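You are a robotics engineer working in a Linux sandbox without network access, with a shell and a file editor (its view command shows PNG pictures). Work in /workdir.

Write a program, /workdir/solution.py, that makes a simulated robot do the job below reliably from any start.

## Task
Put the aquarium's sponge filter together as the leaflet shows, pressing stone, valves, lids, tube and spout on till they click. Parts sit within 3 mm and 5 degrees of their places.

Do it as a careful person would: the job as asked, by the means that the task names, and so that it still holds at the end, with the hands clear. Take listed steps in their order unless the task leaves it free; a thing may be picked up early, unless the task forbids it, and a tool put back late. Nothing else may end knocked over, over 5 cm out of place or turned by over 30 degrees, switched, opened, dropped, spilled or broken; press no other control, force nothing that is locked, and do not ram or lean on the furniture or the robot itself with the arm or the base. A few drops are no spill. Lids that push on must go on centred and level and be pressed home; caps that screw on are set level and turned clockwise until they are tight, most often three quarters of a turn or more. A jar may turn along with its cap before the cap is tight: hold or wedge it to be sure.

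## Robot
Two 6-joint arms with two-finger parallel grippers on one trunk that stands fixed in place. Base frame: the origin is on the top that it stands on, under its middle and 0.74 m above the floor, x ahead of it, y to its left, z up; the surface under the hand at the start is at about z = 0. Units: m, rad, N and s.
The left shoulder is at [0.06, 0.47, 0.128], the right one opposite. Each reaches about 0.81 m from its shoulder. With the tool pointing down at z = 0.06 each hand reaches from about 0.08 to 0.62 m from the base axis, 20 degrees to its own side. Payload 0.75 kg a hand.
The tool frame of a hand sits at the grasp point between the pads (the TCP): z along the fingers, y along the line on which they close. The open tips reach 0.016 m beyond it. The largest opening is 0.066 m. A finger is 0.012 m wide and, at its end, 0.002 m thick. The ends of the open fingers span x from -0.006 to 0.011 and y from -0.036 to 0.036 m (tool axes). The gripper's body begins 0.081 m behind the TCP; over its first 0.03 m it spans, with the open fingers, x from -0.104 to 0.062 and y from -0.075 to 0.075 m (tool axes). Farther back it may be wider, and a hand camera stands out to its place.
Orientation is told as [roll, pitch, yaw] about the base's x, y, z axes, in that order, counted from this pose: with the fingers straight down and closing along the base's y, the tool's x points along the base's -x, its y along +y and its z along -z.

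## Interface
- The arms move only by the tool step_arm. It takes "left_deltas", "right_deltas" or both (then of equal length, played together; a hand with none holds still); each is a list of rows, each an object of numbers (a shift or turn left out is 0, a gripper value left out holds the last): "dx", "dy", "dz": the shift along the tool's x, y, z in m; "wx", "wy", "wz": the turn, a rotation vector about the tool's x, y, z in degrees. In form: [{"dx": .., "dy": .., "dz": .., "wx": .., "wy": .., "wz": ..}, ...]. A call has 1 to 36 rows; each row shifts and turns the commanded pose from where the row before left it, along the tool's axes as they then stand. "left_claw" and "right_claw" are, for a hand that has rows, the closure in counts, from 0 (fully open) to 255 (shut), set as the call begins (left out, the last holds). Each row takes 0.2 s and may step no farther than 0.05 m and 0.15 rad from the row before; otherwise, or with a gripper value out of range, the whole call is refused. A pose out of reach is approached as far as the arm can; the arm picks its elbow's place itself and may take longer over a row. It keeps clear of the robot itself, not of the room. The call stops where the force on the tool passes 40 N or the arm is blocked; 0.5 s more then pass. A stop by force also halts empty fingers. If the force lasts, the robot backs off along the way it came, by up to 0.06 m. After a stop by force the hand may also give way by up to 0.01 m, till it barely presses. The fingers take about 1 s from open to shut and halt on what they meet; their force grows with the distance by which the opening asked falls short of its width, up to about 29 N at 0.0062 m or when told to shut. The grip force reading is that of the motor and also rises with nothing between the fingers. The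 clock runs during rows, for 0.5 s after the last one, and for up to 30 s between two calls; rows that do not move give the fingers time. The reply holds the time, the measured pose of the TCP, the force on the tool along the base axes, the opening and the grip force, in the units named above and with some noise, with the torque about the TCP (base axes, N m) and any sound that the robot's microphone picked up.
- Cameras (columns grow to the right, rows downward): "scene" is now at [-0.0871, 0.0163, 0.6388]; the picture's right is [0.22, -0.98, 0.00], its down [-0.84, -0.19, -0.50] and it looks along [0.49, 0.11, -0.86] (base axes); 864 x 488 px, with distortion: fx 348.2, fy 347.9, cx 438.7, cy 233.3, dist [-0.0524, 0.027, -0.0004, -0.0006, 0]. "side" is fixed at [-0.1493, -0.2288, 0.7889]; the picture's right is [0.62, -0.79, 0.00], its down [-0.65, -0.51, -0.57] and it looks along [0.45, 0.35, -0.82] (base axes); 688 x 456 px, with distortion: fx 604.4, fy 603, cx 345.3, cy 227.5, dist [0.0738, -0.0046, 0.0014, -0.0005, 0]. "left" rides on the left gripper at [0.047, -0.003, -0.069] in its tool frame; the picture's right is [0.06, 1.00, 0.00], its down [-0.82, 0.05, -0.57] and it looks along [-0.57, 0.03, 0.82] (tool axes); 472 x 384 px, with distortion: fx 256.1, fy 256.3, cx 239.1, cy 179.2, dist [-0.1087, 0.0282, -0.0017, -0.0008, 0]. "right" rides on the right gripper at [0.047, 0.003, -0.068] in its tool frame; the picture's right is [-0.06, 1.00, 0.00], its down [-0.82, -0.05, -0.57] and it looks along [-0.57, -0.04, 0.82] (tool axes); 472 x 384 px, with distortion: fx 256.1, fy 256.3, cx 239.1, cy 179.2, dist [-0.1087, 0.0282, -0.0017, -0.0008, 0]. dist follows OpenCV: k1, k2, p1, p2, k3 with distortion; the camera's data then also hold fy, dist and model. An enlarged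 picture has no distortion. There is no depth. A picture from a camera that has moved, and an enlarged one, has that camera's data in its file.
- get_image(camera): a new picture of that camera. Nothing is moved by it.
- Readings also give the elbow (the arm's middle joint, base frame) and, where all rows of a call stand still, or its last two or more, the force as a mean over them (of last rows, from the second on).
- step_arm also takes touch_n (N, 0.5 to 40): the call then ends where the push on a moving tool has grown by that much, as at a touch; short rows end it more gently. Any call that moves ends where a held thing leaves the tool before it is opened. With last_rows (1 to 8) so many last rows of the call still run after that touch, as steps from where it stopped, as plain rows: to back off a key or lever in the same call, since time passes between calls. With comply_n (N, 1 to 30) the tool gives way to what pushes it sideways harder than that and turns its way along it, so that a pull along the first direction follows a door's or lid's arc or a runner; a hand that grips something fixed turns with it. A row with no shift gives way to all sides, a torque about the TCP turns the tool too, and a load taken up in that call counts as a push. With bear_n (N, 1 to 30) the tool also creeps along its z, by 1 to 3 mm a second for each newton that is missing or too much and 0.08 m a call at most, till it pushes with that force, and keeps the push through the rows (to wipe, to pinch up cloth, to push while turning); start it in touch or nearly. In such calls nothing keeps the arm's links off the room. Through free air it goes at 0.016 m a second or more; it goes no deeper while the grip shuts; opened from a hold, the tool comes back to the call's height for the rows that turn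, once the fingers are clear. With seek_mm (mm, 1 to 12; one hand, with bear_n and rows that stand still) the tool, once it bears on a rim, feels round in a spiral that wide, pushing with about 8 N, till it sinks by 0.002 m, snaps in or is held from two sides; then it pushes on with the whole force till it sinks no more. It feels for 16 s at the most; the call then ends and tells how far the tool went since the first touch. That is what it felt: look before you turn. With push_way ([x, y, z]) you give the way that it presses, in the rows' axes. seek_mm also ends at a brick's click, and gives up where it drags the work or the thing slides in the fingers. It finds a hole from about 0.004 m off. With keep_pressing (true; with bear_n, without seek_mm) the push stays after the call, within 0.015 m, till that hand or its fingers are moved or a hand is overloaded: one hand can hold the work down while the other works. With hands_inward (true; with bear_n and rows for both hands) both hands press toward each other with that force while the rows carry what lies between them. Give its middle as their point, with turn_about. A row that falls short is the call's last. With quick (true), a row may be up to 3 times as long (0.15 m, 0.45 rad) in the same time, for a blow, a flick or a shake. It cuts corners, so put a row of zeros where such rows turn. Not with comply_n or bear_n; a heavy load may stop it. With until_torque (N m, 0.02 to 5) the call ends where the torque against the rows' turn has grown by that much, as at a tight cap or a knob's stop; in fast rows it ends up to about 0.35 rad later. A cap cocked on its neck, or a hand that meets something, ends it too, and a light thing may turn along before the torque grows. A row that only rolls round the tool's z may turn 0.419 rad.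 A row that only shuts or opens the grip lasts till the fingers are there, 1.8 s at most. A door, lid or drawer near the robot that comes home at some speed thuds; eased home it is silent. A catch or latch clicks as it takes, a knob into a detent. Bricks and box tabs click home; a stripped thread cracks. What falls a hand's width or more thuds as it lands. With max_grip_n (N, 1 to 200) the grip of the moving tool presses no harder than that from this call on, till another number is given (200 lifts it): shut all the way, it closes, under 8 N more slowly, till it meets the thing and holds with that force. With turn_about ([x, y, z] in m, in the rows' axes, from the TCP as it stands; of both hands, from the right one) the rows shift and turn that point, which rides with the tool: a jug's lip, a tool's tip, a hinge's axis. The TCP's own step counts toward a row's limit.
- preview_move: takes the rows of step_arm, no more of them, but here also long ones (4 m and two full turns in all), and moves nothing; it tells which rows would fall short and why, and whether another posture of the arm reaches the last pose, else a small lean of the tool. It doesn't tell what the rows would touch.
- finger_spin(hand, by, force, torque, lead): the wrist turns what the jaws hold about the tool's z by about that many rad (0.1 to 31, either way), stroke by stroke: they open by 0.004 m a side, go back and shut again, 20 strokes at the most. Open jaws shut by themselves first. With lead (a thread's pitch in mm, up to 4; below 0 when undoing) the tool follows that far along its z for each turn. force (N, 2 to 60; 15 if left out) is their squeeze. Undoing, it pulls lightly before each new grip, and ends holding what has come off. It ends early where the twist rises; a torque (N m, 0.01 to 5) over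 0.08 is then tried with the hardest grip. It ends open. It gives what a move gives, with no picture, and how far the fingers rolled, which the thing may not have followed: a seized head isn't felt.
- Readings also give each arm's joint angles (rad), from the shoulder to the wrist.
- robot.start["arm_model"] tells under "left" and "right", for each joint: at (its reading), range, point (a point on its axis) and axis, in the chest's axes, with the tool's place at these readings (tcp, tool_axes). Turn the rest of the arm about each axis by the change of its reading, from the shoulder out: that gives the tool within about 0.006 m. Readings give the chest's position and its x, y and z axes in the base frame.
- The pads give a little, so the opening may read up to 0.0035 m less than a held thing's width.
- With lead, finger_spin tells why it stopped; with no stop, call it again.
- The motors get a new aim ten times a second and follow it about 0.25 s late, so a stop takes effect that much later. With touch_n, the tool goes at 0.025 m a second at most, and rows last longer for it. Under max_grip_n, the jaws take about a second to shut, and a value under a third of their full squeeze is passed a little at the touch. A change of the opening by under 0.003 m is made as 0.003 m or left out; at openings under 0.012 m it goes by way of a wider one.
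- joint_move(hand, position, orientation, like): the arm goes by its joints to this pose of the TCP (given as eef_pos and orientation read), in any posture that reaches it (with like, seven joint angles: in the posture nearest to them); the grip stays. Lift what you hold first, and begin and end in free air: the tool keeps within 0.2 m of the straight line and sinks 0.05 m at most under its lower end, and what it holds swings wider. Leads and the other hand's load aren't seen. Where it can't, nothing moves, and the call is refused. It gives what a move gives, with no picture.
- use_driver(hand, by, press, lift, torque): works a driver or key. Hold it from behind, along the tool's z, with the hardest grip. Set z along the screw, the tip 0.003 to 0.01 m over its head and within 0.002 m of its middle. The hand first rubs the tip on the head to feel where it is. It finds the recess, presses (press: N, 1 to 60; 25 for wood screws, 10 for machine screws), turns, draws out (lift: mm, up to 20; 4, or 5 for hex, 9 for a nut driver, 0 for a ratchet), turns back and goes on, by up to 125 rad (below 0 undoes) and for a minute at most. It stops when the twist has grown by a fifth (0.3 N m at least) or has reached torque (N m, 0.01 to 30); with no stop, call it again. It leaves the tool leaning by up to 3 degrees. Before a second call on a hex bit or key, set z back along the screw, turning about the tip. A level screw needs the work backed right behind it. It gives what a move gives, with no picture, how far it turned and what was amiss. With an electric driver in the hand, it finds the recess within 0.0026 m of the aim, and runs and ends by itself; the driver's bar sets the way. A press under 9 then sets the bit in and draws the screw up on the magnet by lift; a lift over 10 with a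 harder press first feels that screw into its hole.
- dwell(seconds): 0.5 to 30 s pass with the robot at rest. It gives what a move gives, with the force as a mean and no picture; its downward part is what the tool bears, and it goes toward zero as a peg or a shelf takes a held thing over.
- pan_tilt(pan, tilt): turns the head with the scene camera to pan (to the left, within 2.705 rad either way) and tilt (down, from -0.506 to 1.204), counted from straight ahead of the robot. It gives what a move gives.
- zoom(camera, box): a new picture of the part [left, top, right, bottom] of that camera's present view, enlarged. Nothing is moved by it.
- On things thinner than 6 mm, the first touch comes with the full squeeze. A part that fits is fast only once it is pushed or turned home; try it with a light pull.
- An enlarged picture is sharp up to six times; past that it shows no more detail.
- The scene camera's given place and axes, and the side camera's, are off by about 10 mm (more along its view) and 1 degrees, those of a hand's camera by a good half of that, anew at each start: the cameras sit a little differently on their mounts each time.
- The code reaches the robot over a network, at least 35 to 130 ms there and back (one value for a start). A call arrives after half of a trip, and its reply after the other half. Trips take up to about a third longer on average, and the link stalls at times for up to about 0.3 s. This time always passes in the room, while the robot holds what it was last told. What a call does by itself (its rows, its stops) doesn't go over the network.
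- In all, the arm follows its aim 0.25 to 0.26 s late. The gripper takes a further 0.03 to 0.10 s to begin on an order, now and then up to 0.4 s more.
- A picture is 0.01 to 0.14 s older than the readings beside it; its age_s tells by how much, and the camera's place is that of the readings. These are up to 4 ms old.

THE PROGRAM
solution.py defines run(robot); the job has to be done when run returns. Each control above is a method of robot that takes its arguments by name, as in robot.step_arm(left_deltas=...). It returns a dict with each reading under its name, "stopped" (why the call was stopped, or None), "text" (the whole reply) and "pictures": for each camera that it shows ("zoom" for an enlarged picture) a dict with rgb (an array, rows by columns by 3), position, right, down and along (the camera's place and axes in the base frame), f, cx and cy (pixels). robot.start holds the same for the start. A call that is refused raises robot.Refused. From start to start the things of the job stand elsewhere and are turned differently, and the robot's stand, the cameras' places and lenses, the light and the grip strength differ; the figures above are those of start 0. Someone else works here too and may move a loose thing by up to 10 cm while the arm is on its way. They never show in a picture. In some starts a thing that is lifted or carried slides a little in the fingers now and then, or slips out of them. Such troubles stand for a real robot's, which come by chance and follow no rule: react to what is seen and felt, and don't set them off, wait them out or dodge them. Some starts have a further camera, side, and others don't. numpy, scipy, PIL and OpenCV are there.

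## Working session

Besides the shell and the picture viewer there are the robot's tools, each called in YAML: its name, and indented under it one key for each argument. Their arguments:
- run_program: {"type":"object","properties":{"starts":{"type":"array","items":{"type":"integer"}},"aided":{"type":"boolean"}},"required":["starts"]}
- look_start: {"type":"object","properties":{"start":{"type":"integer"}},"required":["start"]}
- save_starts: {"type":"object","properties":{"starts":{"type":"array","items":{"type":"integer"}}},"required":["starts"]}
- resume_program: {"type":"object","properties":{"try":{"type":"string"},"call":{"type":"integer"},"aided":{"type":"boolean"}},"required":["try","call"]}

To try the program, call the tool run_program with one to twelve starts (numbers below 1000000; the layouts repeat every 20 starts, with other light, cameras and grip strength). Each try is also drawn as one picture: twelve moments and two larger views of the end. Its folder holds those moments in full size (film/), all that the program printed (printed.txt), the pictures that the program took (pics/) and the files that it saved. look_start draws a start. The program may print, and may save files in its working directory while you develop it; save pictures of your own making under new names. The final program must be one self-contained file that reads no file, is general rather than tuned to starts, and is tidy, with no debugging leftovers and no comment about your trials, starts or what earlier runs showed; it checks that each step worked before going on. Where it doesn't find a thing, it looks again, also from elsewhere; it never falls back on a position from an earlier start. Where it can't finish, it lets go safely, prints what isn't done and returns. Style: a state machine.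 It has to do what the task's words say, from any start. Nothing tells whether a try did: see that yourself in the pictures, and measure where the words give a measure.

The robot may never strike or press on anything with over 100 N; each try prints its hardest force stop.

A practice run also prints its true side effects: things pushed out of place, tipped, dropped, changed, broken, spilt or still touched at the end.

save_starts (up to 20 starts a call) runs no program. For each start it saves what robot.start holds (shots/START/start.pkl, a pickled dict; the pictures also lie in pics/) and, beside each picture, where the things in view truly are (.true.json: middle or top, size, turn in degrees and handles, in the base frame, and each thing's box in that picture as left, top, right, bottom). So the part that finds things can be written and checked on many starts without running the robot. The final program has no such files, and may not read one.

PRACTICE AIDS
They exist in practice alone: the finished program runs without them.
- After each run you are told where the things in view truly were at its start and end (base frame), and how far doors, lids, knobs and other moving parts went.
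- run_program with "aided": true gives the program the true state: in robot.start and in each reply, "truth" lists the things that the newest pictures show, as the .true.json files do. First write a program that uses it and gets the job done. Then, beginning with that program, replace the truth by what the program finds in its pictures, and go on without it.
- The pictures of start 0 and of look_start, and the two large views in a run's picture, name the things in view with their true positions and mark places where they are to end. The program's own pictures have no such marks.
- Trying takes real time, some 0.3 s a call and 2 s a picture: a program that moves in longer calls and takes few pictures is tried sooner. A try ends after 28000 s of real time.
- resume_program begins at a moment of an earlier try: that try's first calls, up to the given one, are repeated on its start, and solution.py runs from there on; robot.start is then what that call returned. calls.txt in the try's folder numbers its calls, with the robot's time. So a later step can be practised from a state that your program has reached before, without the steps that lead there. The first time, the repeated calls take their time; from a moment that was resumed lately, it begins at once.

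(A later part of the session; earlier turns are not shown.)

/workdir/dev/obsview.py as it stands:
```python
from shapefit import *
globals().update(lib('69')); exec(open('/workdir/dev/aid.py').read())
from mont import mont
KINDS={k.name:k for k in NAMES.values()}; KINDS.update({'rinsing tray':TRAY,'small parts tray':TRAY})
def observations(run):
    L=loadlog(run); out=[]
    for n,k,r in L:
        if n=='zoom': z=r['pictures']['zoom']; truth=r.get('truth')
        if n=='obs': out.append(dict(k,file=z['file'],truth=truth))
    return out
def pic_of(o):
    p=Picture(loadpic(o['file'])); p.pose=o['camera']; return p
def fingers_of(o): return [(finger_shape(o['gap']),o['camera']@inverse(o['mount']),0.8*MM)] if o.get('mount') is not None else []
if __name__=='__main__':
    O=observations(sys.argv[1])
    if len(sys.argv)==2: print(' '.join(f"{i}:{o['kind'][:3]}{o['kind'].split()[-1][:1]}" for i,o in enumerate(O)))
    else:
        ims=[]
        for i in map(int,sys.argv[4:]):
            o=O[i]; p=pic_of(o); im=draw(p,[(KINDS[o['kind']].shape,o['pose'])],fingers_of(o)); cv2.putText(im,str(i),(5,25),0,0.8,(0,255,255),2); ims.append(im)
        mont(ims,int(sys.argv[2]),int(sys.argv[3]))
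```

```bash
cd /workdir; cat src/70_worker.py
```

```text
# ---------------------------------------------------------------------------
# What one hand does: fetch, carry, set down, thread on and press home
# ---------------------------------------------------------------------------

class Setback(Exception):
    """A move did not go as planned."""


class Search:
    """Where a hole may lie, given the taps that missed it."""

    PITCH = 0.2 * MM

    def __init__(self, play):
        line = np.arange(-25, 26) * self.PITCH
        self.spots, self.play = np.stack(np.meshgrid(line, line), axis=-1), play
        self.odds = (1 + (self.spots ** 2).sum(axis=-1) / (1.5 * MM) ** 2) ** -3.0

    def missed(self, spot):
        self.odds *= 1 - 0.85 * np.exp(-(np.linalg.norm(self.spots - spot, axis=-1) / self.play) ** 3)

    def best(self):
        chance = cv2.GaussianBlur(self.odds, (0, 0), 0.7 * self.play / self.PITCH)
        return self.spots[np.unravel_index(chance.argmax(), chance.shape)]


class Worker(Hand):
    SLIP = scatter((2, 0.3, 4), (1, 6, 6))       # how a thing may shift between the pads
    NUDGE = scatter((4, 4, 0.3), (0.2, 0.2, 4))  # and how on the table
    TIP = np.array([4.0, 0.0, 16.0]) * MM
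    VANTAGE = 0.19                               # a height of the TCP that clears every loose thing

    def __init__(self, robot, side, chart):
        super().__init__(robot, side, chart)
        self.load = None
        self.grip = self.origin = None   # the grip that took the load, and where that stood
        self.picture = None              # the last one taken
        self.heading = 0.0
        self.parked = False
        self.aim = None     # the pose that it last set out for
        self.mishaps = []   # such poses at which the present step went wrong

    @property
    def hold(self):
        """The grip that took the load, and how the load would be turned with the hand back in it."""
        return self.grip, frame(axes=self.grip.axes) @ self.load.relative

    # -- moving and looking

    def go(self, path, rest=1):
        if not self.follow(path, rest):
            raise Setback(f"the {self.side} arm was stopped: {self.stopped}")

    def shift(self, pose, stride=0.01):
        """Go straight to a pose nearby, leaning the hand if the reach demands it."""
        joints = self.leaning_posture(pose, carry(pose, self.TIP))
        if joints is None:
            raise Setback(f"a pose is out of the {self.side} arm's reach")
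        joints[5] = self.joints[5] + wrap(joints[5] - self.joints[5])
        self.go(self.line(self.joints, joints, stride))

    def travel(self, goal, roam=0.1):
        self.aim, path = goal, self.route(goal, roam)
        if not path:
            raise Setback(f"the {self.side} arm finds no free way")
        self.parked = False
        self.go(path, 2)

    def route(self, goal, roam=0.1):
        """Joint angles along a way up, over and down to the pose, clear of everything in the chart."""
        others = [thing for thing in self.chart.known if thing is not self.load]
        charted = Terrain(others)
        cautions = (Terrain(others, roam), 12 * MM), (charted, 20 * MM), (charted, 10 * MM), (charted, 4 * MM)
        points, end = gripper_points(round(self.gap, 3)), self.leaning_posture(goal, goal[:3, 3])
        if self.load:
            points = np.vstack([points, carry(self.load.relative, self.load.kind.corners)])
        heights = np.arange(max(self.pose[2, 3], goal[2, 3]), 0.42, 0.01) if end is not None else []
        crossing = functools.cache(lambda height, ahead: self.crossing(goal, height, ahead))
        for (terrain, margin), height, ahead in itertools.product(cautions, heights, (-1.0, 0.24)):
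            path = crossing(height, ahead)
            bulk = (np.vstack([carry(self.pose_at(joints), points), self.forearm(joints)]) for joints in path)
            if path and all(terrain.lift_needed(part, margin) <= 0 for part in bulk):
                return self.line(self.joints, path[0], 0.02) + path[1:] + self.line(path[-1], end, 0.02)
        return []

    def crossing(self, goal, height, ahead):
        """Joint angles along a level way from over the hand to over the goal, which turns the hand
        no nearer than `ahead` of the robot's mast; none where it is out of reach."""
        start, end = (raised(pose, height - pose[2, 3]) for pose in (self.pose, goal))
        poses = [start, *(frame((ahead - pose[0, 3], 0, 0)) @ pose for pose in (start, end) if pose[0, 3] < ahead), end]
        stations = [self.leaning_posture(pose, pose[:3, 3]) for pose in poses]
        if any(joints is None for joints in stations):
            return []
        return stations[:1] + [joints for leg in zip(stations, stations[1:]) for joints in self.line(*leg, 0.03)]

    def park(self):
        if not self.parked:
            place, yaw = ((0.26, 0.66, 0.28), 35 * DEG) if self.side == "left" else ((0.33, -0.52, 0.28), 0.0)
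            self.travel(upright(place, yaw) @ frame(axes=TOOL_DOWN))
            self.parked, self.aim = True, None

    def vantage(self, *tools):
        """A pose back along the fingers from one of the given ones, high enough to clear every
        loose thing; or None."""
        joints = self.first_posture(pose @ frame((0, 0, (self.VANTAGE - pose[2, 3]) / pose[2, 2]))
                                    for tool in tools for pose in self.leanings(tool, tool[:3, 3]))
        return None if joints is None else self.pose_at(joints)

    def viewpoints(self, part):
        """(penalty, pose) for the poses from which the hand can look down on the part."""
        others = [(thing.kind.shape, thing.pose, 0.0) for thing in self.chart.known if thing is not part]
        for yaw in YAWS[::2]:
            pose = self.vantage(upright(part.middle, yaw) @ frame((-0.03, 0, 0), TOOL_DOWN))
            if pose is not None:
                hidden = blocked(others, carry(pose, self.mount[:3, 3]), part.corners + 3 * MM * UP).mean()
                yield 3 * hidden + pose[2, 2] + 0.02 * abs(yaw) + 0.3 * self.mishaps_near(pose), pose

    def mishaps_near(self, pose):
        return sum(np.linalg.norm(twist_between(pose, mishap) / (0.12, 0.12, 1, 2, 2, 0.5)) < 1
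                   for mishap in self.mishaps)

    def sight(self, thing, margin=6 * MM, slack=None):
        self.picture = self.look(thing.corners, margin)
        return self.chart.observe(thing, self.picture, slack)

    def spread(self, gap):
        self.call([{}] * 3, gap=gap)

    def check_load(self, jolt=0.02):
        """Make sure that the thing is still in the fingers, and see how it sits there."""
        if not self.grip.fills(self.gap):
            raise Setback(f"the {self.load.kind.name} is no longer in the fingers")
        to_origin = lever(self.load.relative[:3, 3] - PINCH)
        slip = to_origin @ self.SLIP @ to_origin.T
        self.chart.loosen(self.load, slip * jolt ** 2)
        if self.sight(self.load, 10 * MM, slip) < 0.56:
            self.sight(self.load, 30 * MM, 9 * slip)

    def examine(self, part, viewpoint):
        """See from close by how a part stands or lies among its neighbours."""
        self.travel(viewpoint)
        self.spread(self.WIDEST)
        for thing in self.chart.known:
            near = np.linalg.norm(thing.middle - part.middle) < thing.kind.extent + part.kind.extent + 30 * MM
            if near and thing is not part and not thing.carrier and thing.kind is not LEAFLET:
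                self.sight(thing, 10 * MM)
        place = part.middle
        picture = self.look([place], part.kind.extent + 35 * MM)
        part.lose()
        Finder(self.chart, picture, place).find(part)
        if not part.known:
            part.doubts.append(place)
            raise Setback(f"the {part.kind.name} is not where it seemed to be")

    # -- taking and leaving

    def pick(self, part, grip):
        kind = part.kind
        above = part.corners[:, 2].max() - carry(grip.tool(part.pose), FINGERTIPS)[:, 2].min() + 6 * MM
        self.aim = grip.tool(part.pose)
        vantage = self.vantage(grip.turned(grip.yaw, np.clip(grip.pitch, 0, 35 * DEG)).tool(part.pose), self.aim)
        if vantage is None or not self.route(vantage):
            raise Setback(f"the {self.side} arm cannot look at the {kind.name}")
        self.travel(vantage)
        self.spread(grip.gap)
        self.find(part, 50 * MM)
        self.travel(grip.tool(part.pose, above), roam=0)
        self.find(part, 15 * MM)
        if kind is STONE and stands(part.pose):
            self.check_top(part)
        self.settle(grip.tool(part.pose, above), sideways=1.5, upward=4)
        part.handled = True
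        self.shift(grip.tool(part.pose, 2 * MM), 0.012)
        self.find(part)
        self.settle(grip.tool(part.pose), PINCH, sideways=1.0, upward=0.8)
        if np.linalg.norm(carry(self.pose, PINCH) - carry(grip.tool(part.pose), PINCH)) > 5 * MM:
            raise Setback(f"the fingers do not get to the {kind.name}")
        self.call([{}] * 5, gap=0.0, max_grip_n=3 if kind.soft else 200)
        if not grip.fills(self.gap):
            raise Setback(f"the fingers missed the {kind.name}")
        self.load, self.grip, self.origin = part, grip, part.pose
        held = inverse(self.pose) @ part.pose
        squared = unit(held[:3, 2] * ((0, 1, 0) if grip.pinch.endwise else (1, 0, 1)))
        held = swung(held, shortest_turn(held[:3, 2], squared), PINCH)
        held[1, 3] -= carry(held, grip.pinch.point)[1]
        part.put(held, scatter((1.0, 0.3, 1.0), (0.7, 1.0, 2)), self)
        self.shift(raised(self.pose, 24 * MM), 0.008)
        self.check_load()

    def find(self, thing, margin=8 * MM):
        if not self.sight(thing, margin, self.NUDGE if stands(thing.pose) else Finder.FALLEN):
            thing.doubts.append(thing.middle)
            thing.lose()
            raise Setback(f"the {thing.kind.name} is not where it was")

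    def check_top(self, stone):
        """The stone looks the same either way up, but for the hole in its underside."""
        top = carry(stone.pose, STONE.height * UP)
        if self.picture.shades([top])[0] < 0.6 * np.median(self.picture.shades(top + 4.5 * MM * RING)):
            stone.put(swung(stone.pose, turn((np.pi, 0, 0)), stone.middle), self.NUDGE)
            raise Setback("the air stone stands on its head")

    def holding(self, place, height=0.0, offset=(0, 0)):
        """The tool's pose that holds the load so high over a place."""
        back = inverse(self.load.relative)
        if self.load.kind.facing is None:
            yaw = wrap(self.heading - yaw_of(place @ back @ frame(axes=TOOL_DOWN)))
            return place @ upright((*offset, height), yaw) @ back
        return place @ frame((*offset, height)) @ back

    def sink(self, place, point, lowest):
        """Lower a point of the tool straight down till it rests, or is as low as `lowest`."""
        stalls = 0
        while stalls < 2 and not self.stopped:
            before = carry(self.pose, point)[2]
            if before < lowest:
                break
            stride = np.clip((before - lowest - 12 * MM) / 2, 3 * MM, 8 * MM)
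            self.bear(self.level_with(place, point, stride), 0.5)
            stalls = stalls + 1 if before - carry(self.pose, point)[2] < 0.25 * stride else 0

    def level_with(self, pose, point, lower=0.0):
        """Joint angles for the pose, moved up or down to the point's present height, or lower."""
        joints = self.solve(raised(pose, carry(self.pose, point)[2] - carry(pose, point)[2] - lower))
        if joints is None:
            raise Setback(f"a pose is out of the {self.side} arm's reach")
        return joints

    def let_go(self, carrier=None):
        """Stop pushing, open the fingers and rise clear of the thing."""
        self.bear(self.joints, 0, rows=3)
        part, pose = self.load, self.load.pose
        self.spread(self.grip.opening(10))
        self.load = None
        part.put(inverse(carrier.pose) @ pose if carrier else pose, scatter(1.5, 1.5), carrier)
        top = Terrain(self.chart.known).height(part.middle, 4 * MM)
        self.shift(raised(self.pose, top + 12 * MM - carry(self.pose, self.TIP)[2]))

    def withdraw(self):
        """Rise straight up from wherever the hand is, and write off a load that is gone."""
        self.call([{}] * 2)
        if self.load and not self.grip.fills(self.gap):
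            self.load.lose()
            self.load = None
        if not self.load and self.shut:
            self.spread(self.gap + 10 * MM)
        self.shift(raised(self.pose, max(0.0, self.VANTAGE - self.pose[2, 3])), 0.012)

    def set_down(self, spot, grip):
        """Put the load down in about this pose, with about this grip."""
        part, kind = self.load, self.load.kind
        middle = carry(spot, kind.middle)

        def tool(height):
            axes = shortest_turn(grip.axes @ part.relative[:3, 2], spot[:3, 2]) @ grip.axes
            return frame(middle + height * UP, axes) @ frame(-carry(part.relative, kind.middle))

        self.travel(tool(20 * MM), roam=0)
        self.check_load()
        self.settle(tool(10 * MM), part.relative[:3, 3], 2.0, 3.0)
        self.sink(tool(0.0), part.relative[:3, 3], spot[2, 3] - 15 * MM)
        self.let_go()
        axes = shortest_turn(part.pose[:3, 2], spot[:3, 2]) @ part.pose[:3, :3]
        part.put(frame((*part.middle[:2], middle[2]), axes) @ frame(-kind.middle),
                 self.NUDGE if stands(spot) else Finder.FALLEN)
        self.find(part, 15 * MM)

    # -- fitting

    def regard(self, step, foot, margin=5 * MM, jolt=0.02):
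        """Look at the seat and at the load."""
        seen = self.sight(foot, margin, self.NUDGE)
        if step.host:
            seen = self.sight(step.host.part, margin + 5 * MM) or seen
        if not seen:
            raise Setback("the foot is not where it was")
        self.check_load(jolt)

    def offset(self, step, foot):
        """Where the load's underside is, from its seat."""
        return carry(inverse(step.place(foot)), self.load.pose[:3, 3])

    def approach(self, step, foot, grip):
        self.heading = grip.yaw
        top = max(thing.corners[:, 2].max() for thing in self.chart.known if thing.root is foot)
        self.travel(self.holding(step.place(foot), max(step.depth + 20 * MM, top + 12 * MM - step.seat[2, 3])), 0)
        self.regard(step, foot, 15 * MM)
        self.shift(self.holding(step.place(foot), step.depth + 6 * MM))

    def thread(self, step, foot):
        """Bring the load down past each rim on its way to the seat."""
        for rim, play in step.rims:
            place = step.place(foot)
            self.sink(self.holding(place), self.load.relative[:3, 3], place[2, 3] + rim + 9 * MM)
            self.regard(step, foot)
            if self.offset(step, foot)[2] > rim - 3.5 * MM:
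                self.enter(step, foot, rim, play)

    def enter(self, step, foot, rim, play):
        """Tap the load down about the middle of a rim till it goes by."""
        search, height, short = Search(play), rim, 3.5 * MM
        for _ in range(16):
            goal = self.holding(step.place(foot), height, search.best())
            self.settle(goal, self.load.relative[:3, 3], 0.6 * play / MM, 0.9, short)
            clicks = self.clicks
            self.jog(self.shoulder_dip(self.joints, short + 2 * MM), loaded=True)
            self.sink(goal, self.load.relative[:3, 3], step.place(foot)[2, 3] + rim - 4.5 * MM)
            if self.stopped:
                raise Setback(f"the {self.side} arm was stopped: {self.stopped}")
            if self.clicks > clicks or self.offset(step, foot)[2] < rim - 4.5 * MM:
                return
            self.regard(step, foot, jolt=0.12)
            spot = self.offset(step, foot)
            if spot[2] < rim - 3.5 * MM:
                return
            search.missed(spot[:2])
            height = max(rim, spot[2])
            self.jog(self.shoulder_dip(self.joints, -5 * MM), loaded=True)
        raise Setback(f"the {step.kind.name} does not go onto its seat")

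    def press(self, pose, point, lowest, forces):
        """Press ever harder, till it clicks or the point gives way to below `lowest`."""
        clicks = self.clicks
        self.sink(pose, point, lowest)
        for force in forces:
            if self.clicks > clicks or self.stopped or carry(self.pose, point)[2] < lowest:
                break
            self.bear(self.level_with(pose, point), force)

    def press_load(self, step, foot):
        place = step.place(foot)
        pose = self.holding(place, 0.0, self.offset(step, foot)[:2])
        self.press(pose, self.load.relative[:3, 3], place[2, 3] - 7 * MM, step.forces)

    def press_ledge(self, step, foot):
        """Press a part that sits on its seat home with the fingertips."""
        part, kind = step.part, step.kind
        above, wide = kind.height - kind.ledge + 8 * MM, min(kind.width + 10 * MM, self.WIDEST)

        def tool(height=0.0):
            spot = carry(part.pose, (0, 0, kind.ledge)) + height * UP
            return frame(spot, turn(self.heading * UP) @ TOOL_DOWN) @ frame(-self.TIP)

        self.travel(tool(above + 8 * MM), roam=0)
        self.spread(wide)
        self.sight(foot, 15 * MM, self.NUDGE)
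        self.sight(part, 12 * MM)
        self.settle(tool(above), self.TIP, 1.0, 2.0)
        self.sink(tool(), self.TIP, carry(tool(7 * MM), self.TIP)[2])
        self.settle(tool(4 * MM), self.TIP, 0.7, 1.0)
        self.call([{}] * 5, gap=kind.straddle)
        self.press(tool(), self.TIP, step.seat[2, 3] + kind.ledge - 8 * MM, step.forces)
        self.bear(self.joints, 0, rows=3)
        if kind.ledge < kind.height - 3 * MM:
            self.spread(self.gap + 10 * MM)
        self.shift(tool(above))
        self.spread(wide)
```

```bash
cd /workdir; cat src/90_job.py src/55_hand.py
```

```text
# ---------------------------------------------------------------------------
# The job, as a state machine: each state returns the next
# ---------------------------------------------------------------------------

class Job:
    SETBACKS, SEARCHES, RELAYS = 12, 4, 12   # how many of each a step may take
    LOOKOUTS = (("left", 0.28, 0.36, -80), ("right", 0.28, -0.22, 80),
                ("left", 0.24, 0.10, 80), ("right", 0.24, -0.02, -80))   # hand, x, y, heading

    def __init__(self, robot):
        self.chart, self.refusal = Chart(), robot.Refused
        self.head = Head(robot, self.chart)
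        self.hands = [Worker(robot, side, self.chart) for side in ("left", "right")]
        self.steps = leaflet()
        self.foot = Thing(self.chart, FOOT)
        for kind in [LEAFLET, TRAY, TRAY] + sorted((step.kind for step in self.steps), key=lambda kind: -kind.radius):
            Thing(self.chart, kind)
        self.plan = self.hand = None
        self.clicks = self.setbacks = self.searches = self.relays = self.pushes = 0
        self.regrip = self.threaded = False
        self.written_off = set()   # what the last search did not find
        self.strayed = set()       # parts that were lost, and have not been seen from close by since

    @property
    def step(self):
        return next((step for step in self.steps if not step.done), None)

    @property
    def loose(self):
        return [thing for thing in self.chart.things if not thing.carrier]

    @property
    def missing(self):
        return {thing for thing in self.loose if not thing.known}

    def planner(self, part, shun=None):
        step = next(step for step in self.steps if step.kind is part.kind and not step.done)
        return Planner(self.hands, self.chart.known, part, step, step.place(self.foot), shun)

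    def chart_pegs(self):
        """Note the trays' pegs, which stand under the parts that have not been touched yet."""
        for tray, part in itertools.product(self.chart.known, repeat=2):
            if tray.kind is TRAY and part.kind.peg and stands(part.pose) and Terrain.bears(tray, part.middle):
                tray.pegs[part] = carry(inverse(tray.pose) @ part.pose, part.kind.peg * RING + 10 * MM * UP)

    def clearing(self, part):
        """A plan that moves a neighbour away from a part that cannot be taken; or None."""
        def room(other):
            return np.linalg.norm((other.middle - part.middle)[:2]) - other.kind.extent - part.kind.extent / 2

        others = [other for other in self.loose if other.known and other.kind.lying and other is not part]
        plans = (self.planner(other, part).relay() for other in sorted(others, key=room) if room(other) < 0.06)
        return next(filter(None, plans), None)

    def run(self):
        state = self.prepare
        while state:
            try:
                state = state()
            except (Setback, self.refusal, ValueError) as setback:
                print("Setback:", setback)
                self.setbacks += 1
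                spare = self.SETBACKS - self.setbacks
                state = self.recover if spare > 0 else self.give_up if spare > -3 else self.report

    def prepare(self):
        """Clear the head's view, and learn how the cameras sit on the hands."""
        for hand in self.hands:
            calibrated = hand.calibrate()
            hand.park()
            if not calibrated:
                hand.calibrate()
        return self.survey

    def survey(self):
        """Chart the table from the head."""
        for hand in self.hands:
            hand.park()
        finder = Finder(self.chart, self.head.overlook())
        finder.verify(self.loose)
        if self.step and self.step.part in self.missing and finder.on_seat(self.step, self.foot):
            return self.judge
        self.strayed |= {thing for thing in self.missing if thing.kind.lying and self.plan}
        finder.complete(self.loose)
        return self.search if self.missing - self.written_off else self.choose

    def search(self):
        """Look with the hands, from other sides, for what the head did not find."""
        self.written_off = self.missing
        self.searches += 1
        for side, x, y, heading in self.LOOKOUTS:
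            hand, yaw = self.hands[side == "right"], (heading + 40 * (self.searches % 3 - 1)) * DEG
            lookout = upright((x, y, 0.28), yaw) @ frame(axes=TOOL_DOWN)
            if self.missing and not hand.load and hand.route(lookout):
                hand.travel(lookout)
                hand.spread(hand.WIDEST)
                Finder(self.chart, hand.overlook()).complete(self.loose)
                hand.park()
        self.written_off = self.missing
        return self.choose

    def examine(self):
        """Take a close look at a part that has turned up again."""
        part = next(part for part in self.strayed if part.known)
        views = [(*view, hand) for hand in self.hands for view in hand.viewpoints(part)]
        if views:
            _, viewpoint, hand = min(views, key=lambda view: view[0])
            hand.examine(part, viewpoint)
            hand.park()
        self.strayed.remove(part)
        return self.choose

    def choose(self):
        """Plan the next step."""
        step = self.step
        if step is None:
            return self.report
        parts = [part for part in self.chart.known if part.kind is step.kind and part.carrier is not self.foot]
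        if not (parts and self.foot.known):
            self.written_off = set()
            return self.survey if self.searches < self.SEARCHES else self.give_up
        if not self.hand:
            self.chart_pegs()
        if self.hand and self.hand.load:
            planner, hold = self.planner(self.hand.load), self.hand.hold
            self.plan = (not self.regrip and planner.seat_with(*hold)) or planner.rest_with(*hold)
        elif any(part.known for part in self.strayed):
            return self.examine
        else:
            planners = [self.planner(part) for part in ([step.part] if step.part in parts else parts)]
            self.plan = (best(planner.direct(planner.part.pose) for planner in planners)
                         or best(planner.relay() for planner in planners) or self.clearing(planners[0].part))
        if not self.plan:
            raise Setback(f"no way is seen to bring the {step.kind.name}")
        self.hand = self.plan.take.hand
        return self.fetch

    def fetch(self):
        self.threaded = False
        for hand in self.hands:
            if hand is not self.hand:
                hand.park()
        if not self.hand.load:
            self.hand.pick(self.plan.part, self.plan.take)
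            self.regrip = False
        return self.thread if self.plan.spot is None else self.relay

    def relay(self):
        self.relays += 1
        self.hand.set_down(self.plan.spot, self.plan.leave)
        return self.survey if self.relays < self.RELAYS else self.give_up

    def thread(self):
        self.step.part, self.clicks, self.pushes = self.hand.load, self.hand.clicks, 0
        self.hand.approach(self.step, self.foot, self.plan.leave)
        self.regrip = True
        self.hand.thread(self.step, self.foot)
        self.threaded = True
        return self.press

    def press(self):
        if self.hand.clicks == self.clicks:
            self.hand.press_load(self.step, self.foot)
        return self.release

    def release(self):
        self.hand.let_go(self.foot)
        return self.check

    def check(self):
        """See whether the part is home: by its click, or else by where it sits."""
        step, hand, part = self.step, self.hand, self.step.part
        clicked = hand.clicks > self.clicks
        part.put(step.seated(part), scatter((1, 1, 1.5), (1, 1, 3)), self.foot)
        hand.sight(self.foot, 5 * MM, hand.NUDGE)
        if not hand.sight(part, 12 * MM, Finder.MISFIT) and not clicked:
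            part.lose()
            raise Setback(f"the {part.kind.name} is not seen on its seat")
        return self.judge

    def judge(self):
        """Go on to the next step, press again, or take the part off for a new try."""
        step, part = self.step, self.step.part
        height = part.relative[2, 3] - step.seat[2, 3]
        if self.hand.clicks == self.clicks and (step.clicks or height > 2.5 * MM):
            if self.pushes < 2:
                return self.push
            part.put(part.pose, scatter(1.5, 1.0))
            raise Setback(f"the {step.kind.name} does not go home")
        part.put(step.seated(part), scatter(0.5, (0.4, 0.4, 2)), self.foot)
        step.done = True
        self.setbacks = self.searches = self.relays = 0
        for hand in self.hands:
            hand.mishaps = []
        return self.survey

    def push(self):
        self.pushes += 1
        self.hand.press_ledge(self.step, self.foot)
        return self.check

    def recover(self):
        """After a setback, get clear and look at everything anew."""
        if self.threaded and self.hand.load:
            return self.release
        for hand in self.hands:
            if hand.aim is not None:
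                hand.mishaps.append(hand.aim)
                hand.aim = None
            if not hand.parked:
                hand.withdraw()
        return self.check if self.step and self.step.part and self.step.part.carrier is self.foot else self.survey

    def give_up(self):
        """Put what is still held down on a free spot, and get clear."""
        for hand in self.hands:
            if not hand.parked:
                hand.withdraw()
            if hand.load:
                plan = self.planner(hand.load).rest_with(*hand.hold)
                hand.set_down(*((plan.spot, plan.leave) if plan else (hand.origin, hand.grip)))
            hand.park()
        return self.report

    def report(self):
        for step in self.steps:
            if not step.done:
                print("Not done:", step.kind.name)


def run(robot):
    Job(robot).run()


# ---------------------------------------------------------------------------
# The cameras, and the hands in the chart's coordinates
# ---------------------------------------------------------------------------

class Lens:
    """Takes enlarged pictures of given points with one of the robot's cameras."""

    def __init__(self, robot, name):
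        self.robot, self.name = robot, name
        data = robot.start["pictures"][name]
        self.size = np.array(data["rgb"].shape[1::-1])
        self.focal, self.centre = data["f"], np.array([data["cx"], data["cy"]])
        self.bulge = data.get("dist", (0.0, 0.0))[:2]

    def frame_up(self, camera, points, margin):
        """The box of the camera's view that holds the points, with a margin in metres."""
        local = carry(inverse(camera), points)
        depth = np.maximum(local[:, 2:], 0.02)
        flat = np.clip(local[:, :2] / depth, -1.3, 1.3)
        square = (flat ** 2).sum(axis=1, keepdims=True)
        pixels = self.centre + self.focal * flat * (1 + self.bulge[0] * square + self.bulge[1] * square ** 2)
        low = np.clip((pixels - self.focal * margin / depth).min(axis=0), 0, self.size)
        high = np.clip((pixels + self.focal * margin / depth).max(axis=0), 0, self.size)
        half = self.size * max(((high - low) / self.size).max(), 1 / 6) / 2
        middle = np.clip((low + high) / 2, half, self.size - half)
        return np.r_[middle - half, middle + half]

    def zoom(self, box):
        return self.robot.zoom(camera=self.name, box=[int(round(edge)) for edge in box])["pictures"]["zoom"]

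    def shoot(self, box, source):
        return Picture(self.zoom(box), source)

    def panorama(self, count, source):
        """The whole view, pieced together from so many enlarged pictures a side."""
        span = self.size / count * 1.12
        corners = np.array(list(itertools.product(*np.linspace(0, self.size - span, count).T)))
        return Picture(stitch([self.zoom([*corner, *corner + span]) for corner in corners]), source)


def stitch(tiles):
    """One picture's data from those of several that were taken from the same pose."""
    focal = np.median([tile["f"] for tile in tiles])
    boxes = np.array([(np.array([(0, 0), tile["rgb"].shape[1::-1]]) - (tile["cx"], tile["cy"])) * focal / tile["f"]
                      for tile in tiles])
    low, high = boxes[:, 0].min(axis=0), boxes[:, 1].max(axis=0)
    size = (high - low).astype(int)
    rgb = np.full((size[1], size[0], 3), np.median(tiles[0]["rgb"], axis=(0, 1)), np.uint8)
    for tile, box in zip(tiles, boxes):
        placing = np.c_[np.eye(2) * focal / tile["f"], box[0] - low]
        cv2.warpAffine(np.ascontiguousarray(tile["rgb"]), placing, size, rgb, borderMode=cv2.BORDER_TRANSPARENT)
    return dict(tiles[0], rgb=rgb, f=focal, cx=-low[0], cy=-low[1])


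class Head:
    """The scene camera. Its true pose is the given one plus a drift in its own axes."""

    def __init__(self, robot, chart):
        self.robot, self.chart, self.lens = robot, chart, Lens(robot, "scene")
        self.drift = Drift(chart, scatter((9, 9, 14), 1.0))
        self.given = np.eye(4)

    @property
    def camera(self):
        return self.given @ nudged(np.eye(4), self.drift.twist)

    def sensitivity(self, point):
        return self.chart.columns(self.drift, lever(point - self.given[:3, 3]) @ both(self.given[:3, :3]))

    def own_blockers(self):
        return []

    def overlook(self):
        self.robot.pan_tilt(pan=0.3, tilt=1.0)
        picture = self.lens.panorama(3, self)
        self.given, picture.pose = picture.pose, picture.pose @ inverse(self.given) @ self.camera
        return picture


class Hand(Arm):
    """An arm with its camera. Its true pose is its reading plus three drifts: errors of the
    joints' zeros, a twist that turns with the waist, and one that belongs to the present posture."""

    MIDDLE_POSTURE = np.array([0.0, 0.1, 1.7, 0.0, 1.35, 0.0])

    def __init__(self, robot, side, chart):
        super().__init__(robot, side)
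        self.chart, self.lens = chart, Lens(robot, side)
        self.given_mount = inverse(self.reading) @ Picture(robot.start["pictures"][side]).pose
        self.mount = self.given_mount
        self.zeros = Drift(chart, np.diag((np.array([1, 1.2, 1.2, 3.5, 2, 3.5]) * DEG) ** 2))
        self.steady, self.local = Drift(chart, scatter(7, 1.5)), Drift(chart, scatter(1.6, 0.5))
        self.middle_shifts = self.kinematics.forward(self.MIDDLE_POSTURE)[1] * np.c_[[1, 1, 1, 0, 0, 0]]
        self.last_look = self.reading

    def drift_effects(self, joints):
        """How the joints' zeros, and how the other two drifts, move the tool in this posture."""
        waist = both(turn(self.kinematics.axes[0] * joints[0]))
        return self.kinematics.forward(joints)[1] - waist @ self.middle_shifts, waist

    def drift(self, joints):
        by_zeros, waist = self.drift_effects(joints)
        return by_zeros @ self.zeros.twist + waist @ (self.steady.twist + self.local.twist)

    def pose_at(self, joints):
        return nudged(self.kinematics.forward(joints)[0], self.drift(joints))

    @property
    def pose(self):
        return nudged(self.reading, self.drift(self.joints))

    @property
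    def camera(self):
        return self.pose @ self.mount

    def sensitivity(self, point):
        by_zeros, waist = (lever(point - self.pose[:3, 3]) @ part for part in self.drift_effects(self.joints))
        columns = self.chart.columns
        return columns(self.zeros, by_zeros) + columns(self.steady, waist) + columns(self.local, waist)

    def forearm(self, joints):
        """Points along the underside of the forearm."""
        wrist = self.kinematics.wrist(self.pose_at(joints)) + self.kinematics.pivots[1]
        spine = np.linspace(wrist, self.kinematics.elbow(joints), 14)
        aside = 0.03 * unit(np.cross(spine[-1] - wrist, UP))
        return np.vstack([spine - aside, spine, spine + aside]) - 0.04 * UP

    def own_blockers(self):
        return [(finger_shape(self.gap), self.pose, 0.8 * MM)]

    def calibrate(self):
        """Find how the camera really sits on the hand, from the open fingers' edges."""
        fingers = finger_shape(self.gap)
        fingers.hulls = []
        picture = self.lens.shoot(self.lens.frame_up(self.given_mount, fingers.points, 10 * MM), self)
        picture.pose = self.given_mount
        trials = [frame(picture.eye * (1 - scale)) for scale in (0.86, 0.93, 1.0, 1.07, 1.14)]
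        fits = [refine(fingers, guess, np.eye(4), scatter(5, 0.5), picture, (), (2, 1.5, 1, 0.7, 0.5, 0.3, 0.2))
                for guess in slide(fingers, trials, picture, (), 18 * MM, 5)]
        best = max(fits, key=lambda fit: fit.merit, default=None)
        if best is None or best.support < 0.7:
            return False
        self.mount = inverse(best.pose) @ self.given_mount
        return True

    def look(self, points, margin):
        """An enlarged picture of the points."""
        return self.place(self.lens.shoot(self.lens.frame_up(self.camera, points, margin), self))

    def overlook(self):
        return self.place(self.lens.panorama(2, self))

    def place(self, picture):
        """Give the picture its pose. The farther the hand has gone, the less its last drift holds."""
        change = twist_between(self.last_look, self.reading)
        keep = np.exp(-np.linalg.norm(change / [0.3, 0.3, 0.3, 1.0, 1.0, 6.0]))
        self.chart.forget(self.local, self.local.spread, keep)
        self.local.twist = keep * self.local.twist
        self.last_look = self.reading
        picture.pose = self.camera
        return picture

    def solve(self, pose, near=None):
        """Joint angles that truly give the pose, in the same posture; or None."""
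        joints = self.joints if near is None else near
        for _ in range(3):
            if joints is not None:
                joints = self.kinematics.solve(nudged(pose, -self.drift(joints)), joints)
        return joints

    def posture(self, pose, stretch=0.98):
        """Workable joint angles that truly give the pose; or None."""
        joints = self.kinematics.guess(pose)
        for _ in range(2):
            if joints is not None:
                joints = self.kinematics.posture(nudged(pose, -self.drift(joints)), stretch)
        return joints

    def leanings(self, pose, pivot):
        """The pose, leant ever farther about the pivot so that it takes less reach; for a hand that
        lies flat, then also from a more upright start."""
        outward = np.cross(unit((pivot - self.kinematics.pivots[0]) * (1, 1, 0)), UP)
        righting = turn_vector(shortest_turn(pose[:3, 2], -UP))
        shares = np.linspace(0, 1, int(np.linalg.norm(righting) / (30 * DEG)) + 1)
        return (swung(pose, turn(lean * outward) @ turn(share * righting), pivot)
                for share in shares for lean in np.arange(0, 42, 3) * DEG)

    def first_posture(self, poses):
        return next((joints for joints in (self.posture(pose, 0.985) for pose in poses) if joints is not None), None)

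    def leaning_posture(self, pose, pivot):
        """Joint angles for the pose, leant about the pivot as far as the reach demands."""
        return self.first_posture(self.leanings(pose, pivot))

    def settle(self, pose, point=(0, 0, 0), sideways=0.6, upward=1.2, short=0.0):
        """Bring a point of the tool to its place in the pose, within so many millimetres;
        or to where a dip of the shoulder by `short` will take it there."""
        give = np.r_[np.array([sideways, sideways, upward]) * MM, np.array([0.9, 0.9, 1.2]) * DEG]
        joints = self.solve(pose)
        if joints is None:
            return False
        return self.trim(joints - self.shoulder_dip(joints, short), np.asarray(point, float), give)
```

```bash
cd /workdir; cat dev/io_.py; cat dev/fallen.py | head -60; ls runs/026_start116/pics runs/026_start116; ls runs; du -sh runs; df -h /workdir | tail -1
```

```text
import json,cv2,numpy as np,glob,pickle,os,sys
np.set_printoptions(precision=3,suppress=True,linewidth=170)
def lib(upto='99'):
    g={}
    for f in sorted(glob.glob('/workdir/src/*.py')):
        if os.path.basename(f)[:2]<=upto: exec(compile(open(f).read(),f,'exec'),g)
    return g
def loadpic(path):
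    d=json.load(open(path[:-4]+'.json')); d={k:(np.array(v) if isinstance(v,list) else v) for k,v in d.items()}
    d['rgb']=cv2.imread(path)[:,:,::-1].copy(); return d
def rundir(n): return glob.glob(f'/workdir/runs/{int(n):03d}_*')[0]
def loadlog(n):
    "log entries with their pictures attached, in order"
    d=rundir(n); L=pickle.load(open(d+'/log.pkl','rb'))
    files=[f for f in sorted(glob.glob(d+'/pics/*.png'),key=lambda f:int(os.path.basename(f).split('_')[0])) if not os.path.basename(f).startswith('000')]
    i=0
    for n_,k,r in L[1:]:
        for c,p in r.get('pictures',{}).items():
            p['file']=files[i]; i+=1
    return L
def rundir(n):
    if isinstance(n,str) and '_' in n: a,b=n.split('_'); return f'/workdir/runs/{int(a):03d}_start{b}'
    return glob.glob(f'/workdir/runs/{int(n):03d}_*')[0]
"fallen.py RUN: the finder on the head's pictures after each drop"
from obsview import *
import time
class FakeHead(Head):
    def __init__(s,chart,given): s.chart=chart; s.drift=Drift(chart,scatter(2,0.2)); s.given=given
def scene(tiles,k):
    chart=Chart(); p=Picture(stitch([loadpic(z['file']) for z in tiles])); p.pose=k['camera']; p.source=FakeHead(chart,p.pose)
    for n,P in k['others']: Thing(chart,KINDS[n]).put(P,scatter(1,1))
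    return chart,p
if __name__=='__main__':
  zs=[]; ims=[]; run=sys.argv[1]
  for n,k,r in loadlog(run):
    if n=='zoom': zs.append(r['pictures']['zoom'])
    if n=='drop':
        chart,p=scene(zs[-9:],k); kind=KINDS[k['kind']]; th=Thing(chart,kind); F=Finder(chart,p); got=[]; f0=F.fits
        F.fits=lambda *a:(got.append(f0(*a)),got[-1])[1]
        t0=time.time(); F.find(th)
        foot=[t for t in chart.things if t.kind is FOOT][0]; tf=[t for t in k['truth'] if NAMES.get(t['name']) is FOOT][0]
        D=true_pose(tf)@inverse(foot.pose); c=carry(D,th.middle)
        t=min((t for t in k['truth'] if NAMES.get(t['name']) is kind),key=lambda t:np.linalg.norm(t['centre']-c))
        print(f"{kind.name:14s} {th.known} err {(c-t['centre'])/MM} tilt {tilt_of(th.pose)/DEG:.0f}/{t['tilt']} {time.time()-t0:.0f}s",' | '.join(' '.join(f"{f.support:.2f}/{f.tint:.2f}@{np.linalg.norm(carry(f.pose,kind.middle)-th.middle)/MM:.0f}" for f in sorted(g,key=lambda f:-f.merit)[:5]) for g in got),flush=True)
        p.pose=p.source.camera; im=draw(p,[(kind.shape,th.pose)]); u=p.project(th.middle)[0].astype(int); h=130
        ims.append(cv2.copyMakeBorder(im,h,h,h,h,0)[u[1]:u[1]+2*h,u[0]:u[0]+2*h])
  cv2.imwrite(f'/tmp/f{run}.png',np.hstack(ims))
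runs/026_start116:
calls.txt
film
film.png
pics
printed.txt
solution.py

runs/026_start116/pics:
000_left.json
000_left.png
000_right.json
000_right.png
000_scene.json
000_scene.png
000_side.json
000_side.png
001_zoom.json
001_zoom.png
005_zoom.json
005_zoom.png
009_zoom.json
009_zoom.png
010_zoom.json
010_zoom.png
011_zoom.json
011_zoom.png
012_zoom.json
012_zoom.png
013_zoom.json
013_zoom.png
014_zoom.json
014_zoom.png
015_zoom.json
015_zoom.png
016_zoom.json
016_zoom.png
017_zoom.json
017_zoom.png
002_start0
003_start0
004_start0
005_start0
005_start3
005_start8
006_start0
006_start3
007_start0
008_start20
008_start21
008_start22
008_start23
008_start24
008_start25
008_start26
008_start27
008_start28
008_start29
009_start0
018_start47
018_start48
018_start49
018_start50
019_start51
019_start52
020_start49
020_start53
021_start49
021_start53
021_start54
021_start55
022_start47
022_start49
022_start56
022_start57
023_start53
023_start55
023_start58
023_start59
024_start60
024_start61
024_start62
024_start63
024_start64
024_start65
024_start66
024_start70
025_start67
025_start68
026_start109
026_start111
026_start112
026_start113
026_start114
026_start115
026_start116
026_start117
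026_start118
026_start119
5.7G	runs
/dev/vda        252G  7.4G   74G  10% /
```

```bash
cd /workdir; cat src/20_shape.py; cat runs/026_start116/calls.txt | cut -c1-200; cat runs/026_start112/printed.txt
```

```text
# ---------------------------------------------------------------------------
# Shapes: edges to match in pictures, and solids that hide them
# ---------------------------------------------------------------------------

GREEN, BLUE, RED, BLACK, PALE = range(5)


class Shape:
    """A rigid thing in its own frame. The building methods take millimetres."""

    SKIN = 0.12 * MM
    crisp = 1.0   # the share of its edges that a true match can be expected to show

    def __init__(self, spacing=1.5, paint=PALE):
        self.spacing, self.paint = spacing * MM, paint
        self.points, self.tangents = np.zeros((0, 3)), np.zeros((0, 3))   # on its edges
        self.specks, self.paints = np.zeros((0, 3)), np.zeros(0, int)     # on its faces
        self.barrels = []   # (start, end, radius): round sides, outlined anew for each viewpoint
        self.tubes = []     # (start, end, radius, bore)
        self.hulls = []     # rows of (normal, offset) of a convex solid
        self.lumps = []     # corner points that enclose each solid

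    def _add(self, points, tangents):
        self.points = np.vstack([self.points, points])
        self.tangents = np.vstack([self.tangents, unit(tangents)])

    def line(self, start, end):
        start, end = np.multiply(start, MM), np.multiply(end, MM)
        count = max(2, int(round(np.linalg.norm(end - start) / self.spacing)))
        share = (np.arange(count)[:, None] + 0.5) / count
        self._add(start + share * (end - start), np.tile(end - start, (count, 1)))

    def circle(self, centre, radius, axis=UP, flutes=0, depth=0.0):
        """A circle, or a scalloped one whose notches lie `depth` inside the radius."""
        count = 6 * flutes or max(12, int(2 * np.pi * radius * MM / self.spacing))
        first, second = across(np.asarray(axis, float))

        def at(angle):
            reach = radius - depth * (1 - np.abs(np.cos(flutes * angle / 2)))
            ring = np.cos(angle)[:, None] * first + np.sin(angle)[:, None] * second
            return (np.asarray(centre) + reach[:, None] * ring) * MM

        angles = (np.arange(count) + 0.5) * 2 * np.pi / count
        self._add(at(angles), at(angles + 1e-3) - at(angles))

    def barrel(self, start, end, radius):
        start, end = np.array(start, float), np.array(end, float)
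        self.barrels.append((start * MM, end * MM, radius * MM))
        self._enclose(start, end, radius)

    def coat(self, start, end, radius, bore=0.0):
        """Scatter specks of the present paint over a cylinder's side and ends."""
        length, spokes = np.linalg.norm(end - start), across(unit(end - start))
        index = np.arange(int(radius * (length + radius - bore) * (MM / self.spacing) ** 2) + 1)
        along = (index + 0.5) / len(index) * (length + radius - bore) - (radius - bore) / 2
        inside = np.clip(along, 0, length)
        ring = np.c_[np.cos(2.4 * index), np.sin(2.4 * index)] @ spokes * (radius - 2 * np.abs(along - inside))[:, None]
        self.specks = np.vstack([self.specks, (start + inside[:, None] / length * (end - start) + ring) * MM])
        self.paints = np.r_[self.paints, np.full(len(index), self.paint)]

    def cylinder(self, start, end, radius, bore=0.0, ends=(True, True), sides=True):
        start, end = np.array(start, float), np.array(end, float)
        self.coat(start, end, radius, bore)
        self.tubes.append((start * MM, end * MM, radius * MM, bore * MM))
        if sides:
            self.barrel(start, end, radius)
        else:
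            self._enclose(start, end, radius)
        for centre, drawn in zip((start, end), ends):
            if drawn:
                self.circle(centre, radius, unit(end - start))
        if bore and ends[1]:
            self.circle(end, bore, unit(end - start))

    def post(self, low, high, radius, bore=0.0, at=(0, 0), **options):
        self.cylinder((*at, low), (*at, high), radius, bore, **options)

    def bend(self, centre, start, end, radius):
        """A quarter turn of pipe about the centre, from one spoke to the other."""
        angles = np.linspace(0, np.pi / 2, 13)[:, None]
        spine = np.asarray(centre) + np.cos(angles) * start + np.sin(angles) * end
        for first, second in zip(spine, spine[1:]):
            self.barrel(first, second, radius)
        for first, second in zip(spine[::3], spine[3::3]):
            self.tubes.append((first * MM, second * MM, (radius - 0.5) * MM, 0.0))
            self.coat(first, second, radius)

    def hull(self, corners):
        planes = ConvexHull(np.multiply(corners, MM)).equations
        self.hulls.append(np.unique(planes.round(7), axis=0))
        self.lumps.append(np.multiply(corners, MM))

    def _enclose(self, start, end, radius):
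        angles = np.arange(12) * np.pi / 6
        ring = radius * np.c_[np.cos(angles), np.sin(angles)] @ across(unit(end - start))
        self.lumps.append(np.vstack([start + ring, end + ring]) * MM)

    def join(self, other, pose):
        """Take in another shape, which stands at the pose."""
        axes = pose[:3, :3]
        self._add(carry(pose, other.points), other.tangents @ axes.T)
        self.specks = np.vstack([self.specks, carry(pose, other.specks)])
        self.paints = np.r_[self.paints, other.paints]
        self.barrels += [(*carry(pose, barrel[:2]), *barrel[2:]) for barrel in other.barrels]
        self.tubes += [(*carry(pose, tube[:2]), *tube[2:]) for tube in other.tubes]
        self.hulls += [planes @ inverse(pose) for planes in other.hulls]
        self.lumps += [carry(pose, lump) for lump in other.lumps]

    def outline(self, eye):
        """Points and tangents of all edges, as seen from the eye (own frame)."""
        points, tangents = [self.points], [self.tangents]
        for start, end, radius in self.barrels:
            length = np.linalg.norm(end - start)
            axis = (end - start) / length
            toward = eye - start - axis * ((eye - start) @ axis)
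            ratio = min(radius / (np.linalg.norm(toward) + 1e-9), 1.0)
            toward = unit(toward)
            count = max(1, int(round(length / self.spacing)))
            spine = start + (np.arange(count)[:, None] + 0.5) / count * (end - start)
            for side in (-1, 1):
                aside = side * np.sqrt(1 - ratio ** 2) * np.cross(axis, toward)
                points.append(spine + radius * (ratio * toward + aside))
                tangents.append(np.tile(axis, (count, 1)))
        return np.vstack(points), np.vstack(tangents)

    def hides(self, eye, points, grow=-SKIN):
        """Which of the points (own frame) lie behind the solids, grown by so much."""
        rays = points - eye
        hidden = np.zeros(len(points), bool)
        for start, end, radius, bore in self.tubes:
            length = np.linalg.norm(end - start)
            axis = (end - start) / length
            height, rise = (eye - start) @ axis, rays @ axis + 1e-12
            low, high = (-grow - height) / rise, (length + grow - height) / rise
            flat_eye, flat_rays = eye - start - height * axis, rays - rise[:, None] * axis
            enter, leave = self._within(flat_eye, flat_rays, radius + grow)
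            enter = np.maximum(np.maximum(enter, np.minimum(low, high)), 0)
            leave = np.minimum(np.minimum(leave, np.maximum(low, high)), 1)
            blocked = enter < leave
            if bore:
                into, out_of = self._within(flat_eye, flat_rays, max(bore - grow, 0))
                blocked &= ~((into <= enter) & (leave <= out_of))
            hidden |= blocked
        for planes in self.hulls:
            pace = rays @ planes[:, :3].T + 1e-12
            crossing = (grow - planes[:, 3] - planes[:, :3] @ eye) / pace
            enter = np.where(pace < 0, crossing, 0).max(axis=1)
            leave = np.where(pace > 0, crossing, 1).min(axis=1)
            hidden |= np.maximum(enter, 0) < np.minimum(leave, 1)
        return hidden

    @staticmethod
    def _within(origin, rays, radius):
        """The stretch of each ray that lies within the radius of zero."""
        square = (rays * rays).sum(axis=1) + 1e-18
        middle = -(rays @ origin) / square
        spread = middle ** 2 - (origin @ origin - radius ** 2) / square
        half = np.where(spread > 0, np.sqrt(np.abs(spread)), -1.0)
        return middle - half, middle + half


class Squashed:
    """A shape under a linear map, to be seen like a Shape."""

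    def __init__(self, shape, warp):
        self.shape, self.warp, self.back = shape, warp.T, np.linalg.inv(warp).T
        self.points, self.specks = shape.points @ self.warp, shape.specks @ self.warp
        self.paints, self.crisp = shape.paints, shape.crisp

    def outline(self, eye):
        return [part @ self.warp for part in self.shape.outline(eye @ self.back)]

    def hides(self, eye, points, grow=-Shape.SKIN):
        return self.shape.hides(eye @ self.back, points @ self.back, grow)
1 0.1 s zoom
2 5.8 s step_arm
3 7.0 s step_arm
4 7.1 s zoom
5 12.0 s step_arm
6 13.1 s pan_tilt
7 13.2 s zoom
8 13.3 s zoom
9 13.4 s zoom
10 13.5 s zoom
11 13.6 s zoom
12 13.7 s zoom
13 13.8 s zoom
14 13.8 s zoom
15 13.9 s zoom
Setback: the air valve does not go home
Setback: the air valve does not go home
Setback: the air valve does not go home
Setback: the air valve does not go home
Setback: the air valve does not go home
Setback: the air valve does not go home
Setback: the air valve does not go home
Setback: the air valve does not go home
Setback: the air valve is not where it seemed to be
Setback: the air valve is not where it seemed to be
Setback: the air valve is not where it seemed to be
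Setback: the right arm finds no free way
Not done: air valve
Not done: check valve
Not done: ceramic block
Not done: ceramic block
Not done: strainer lid
Not done: strainer lid
Not done: black sponge
Not done: blue sponge
Not done: lift tube
Not done: spout
```

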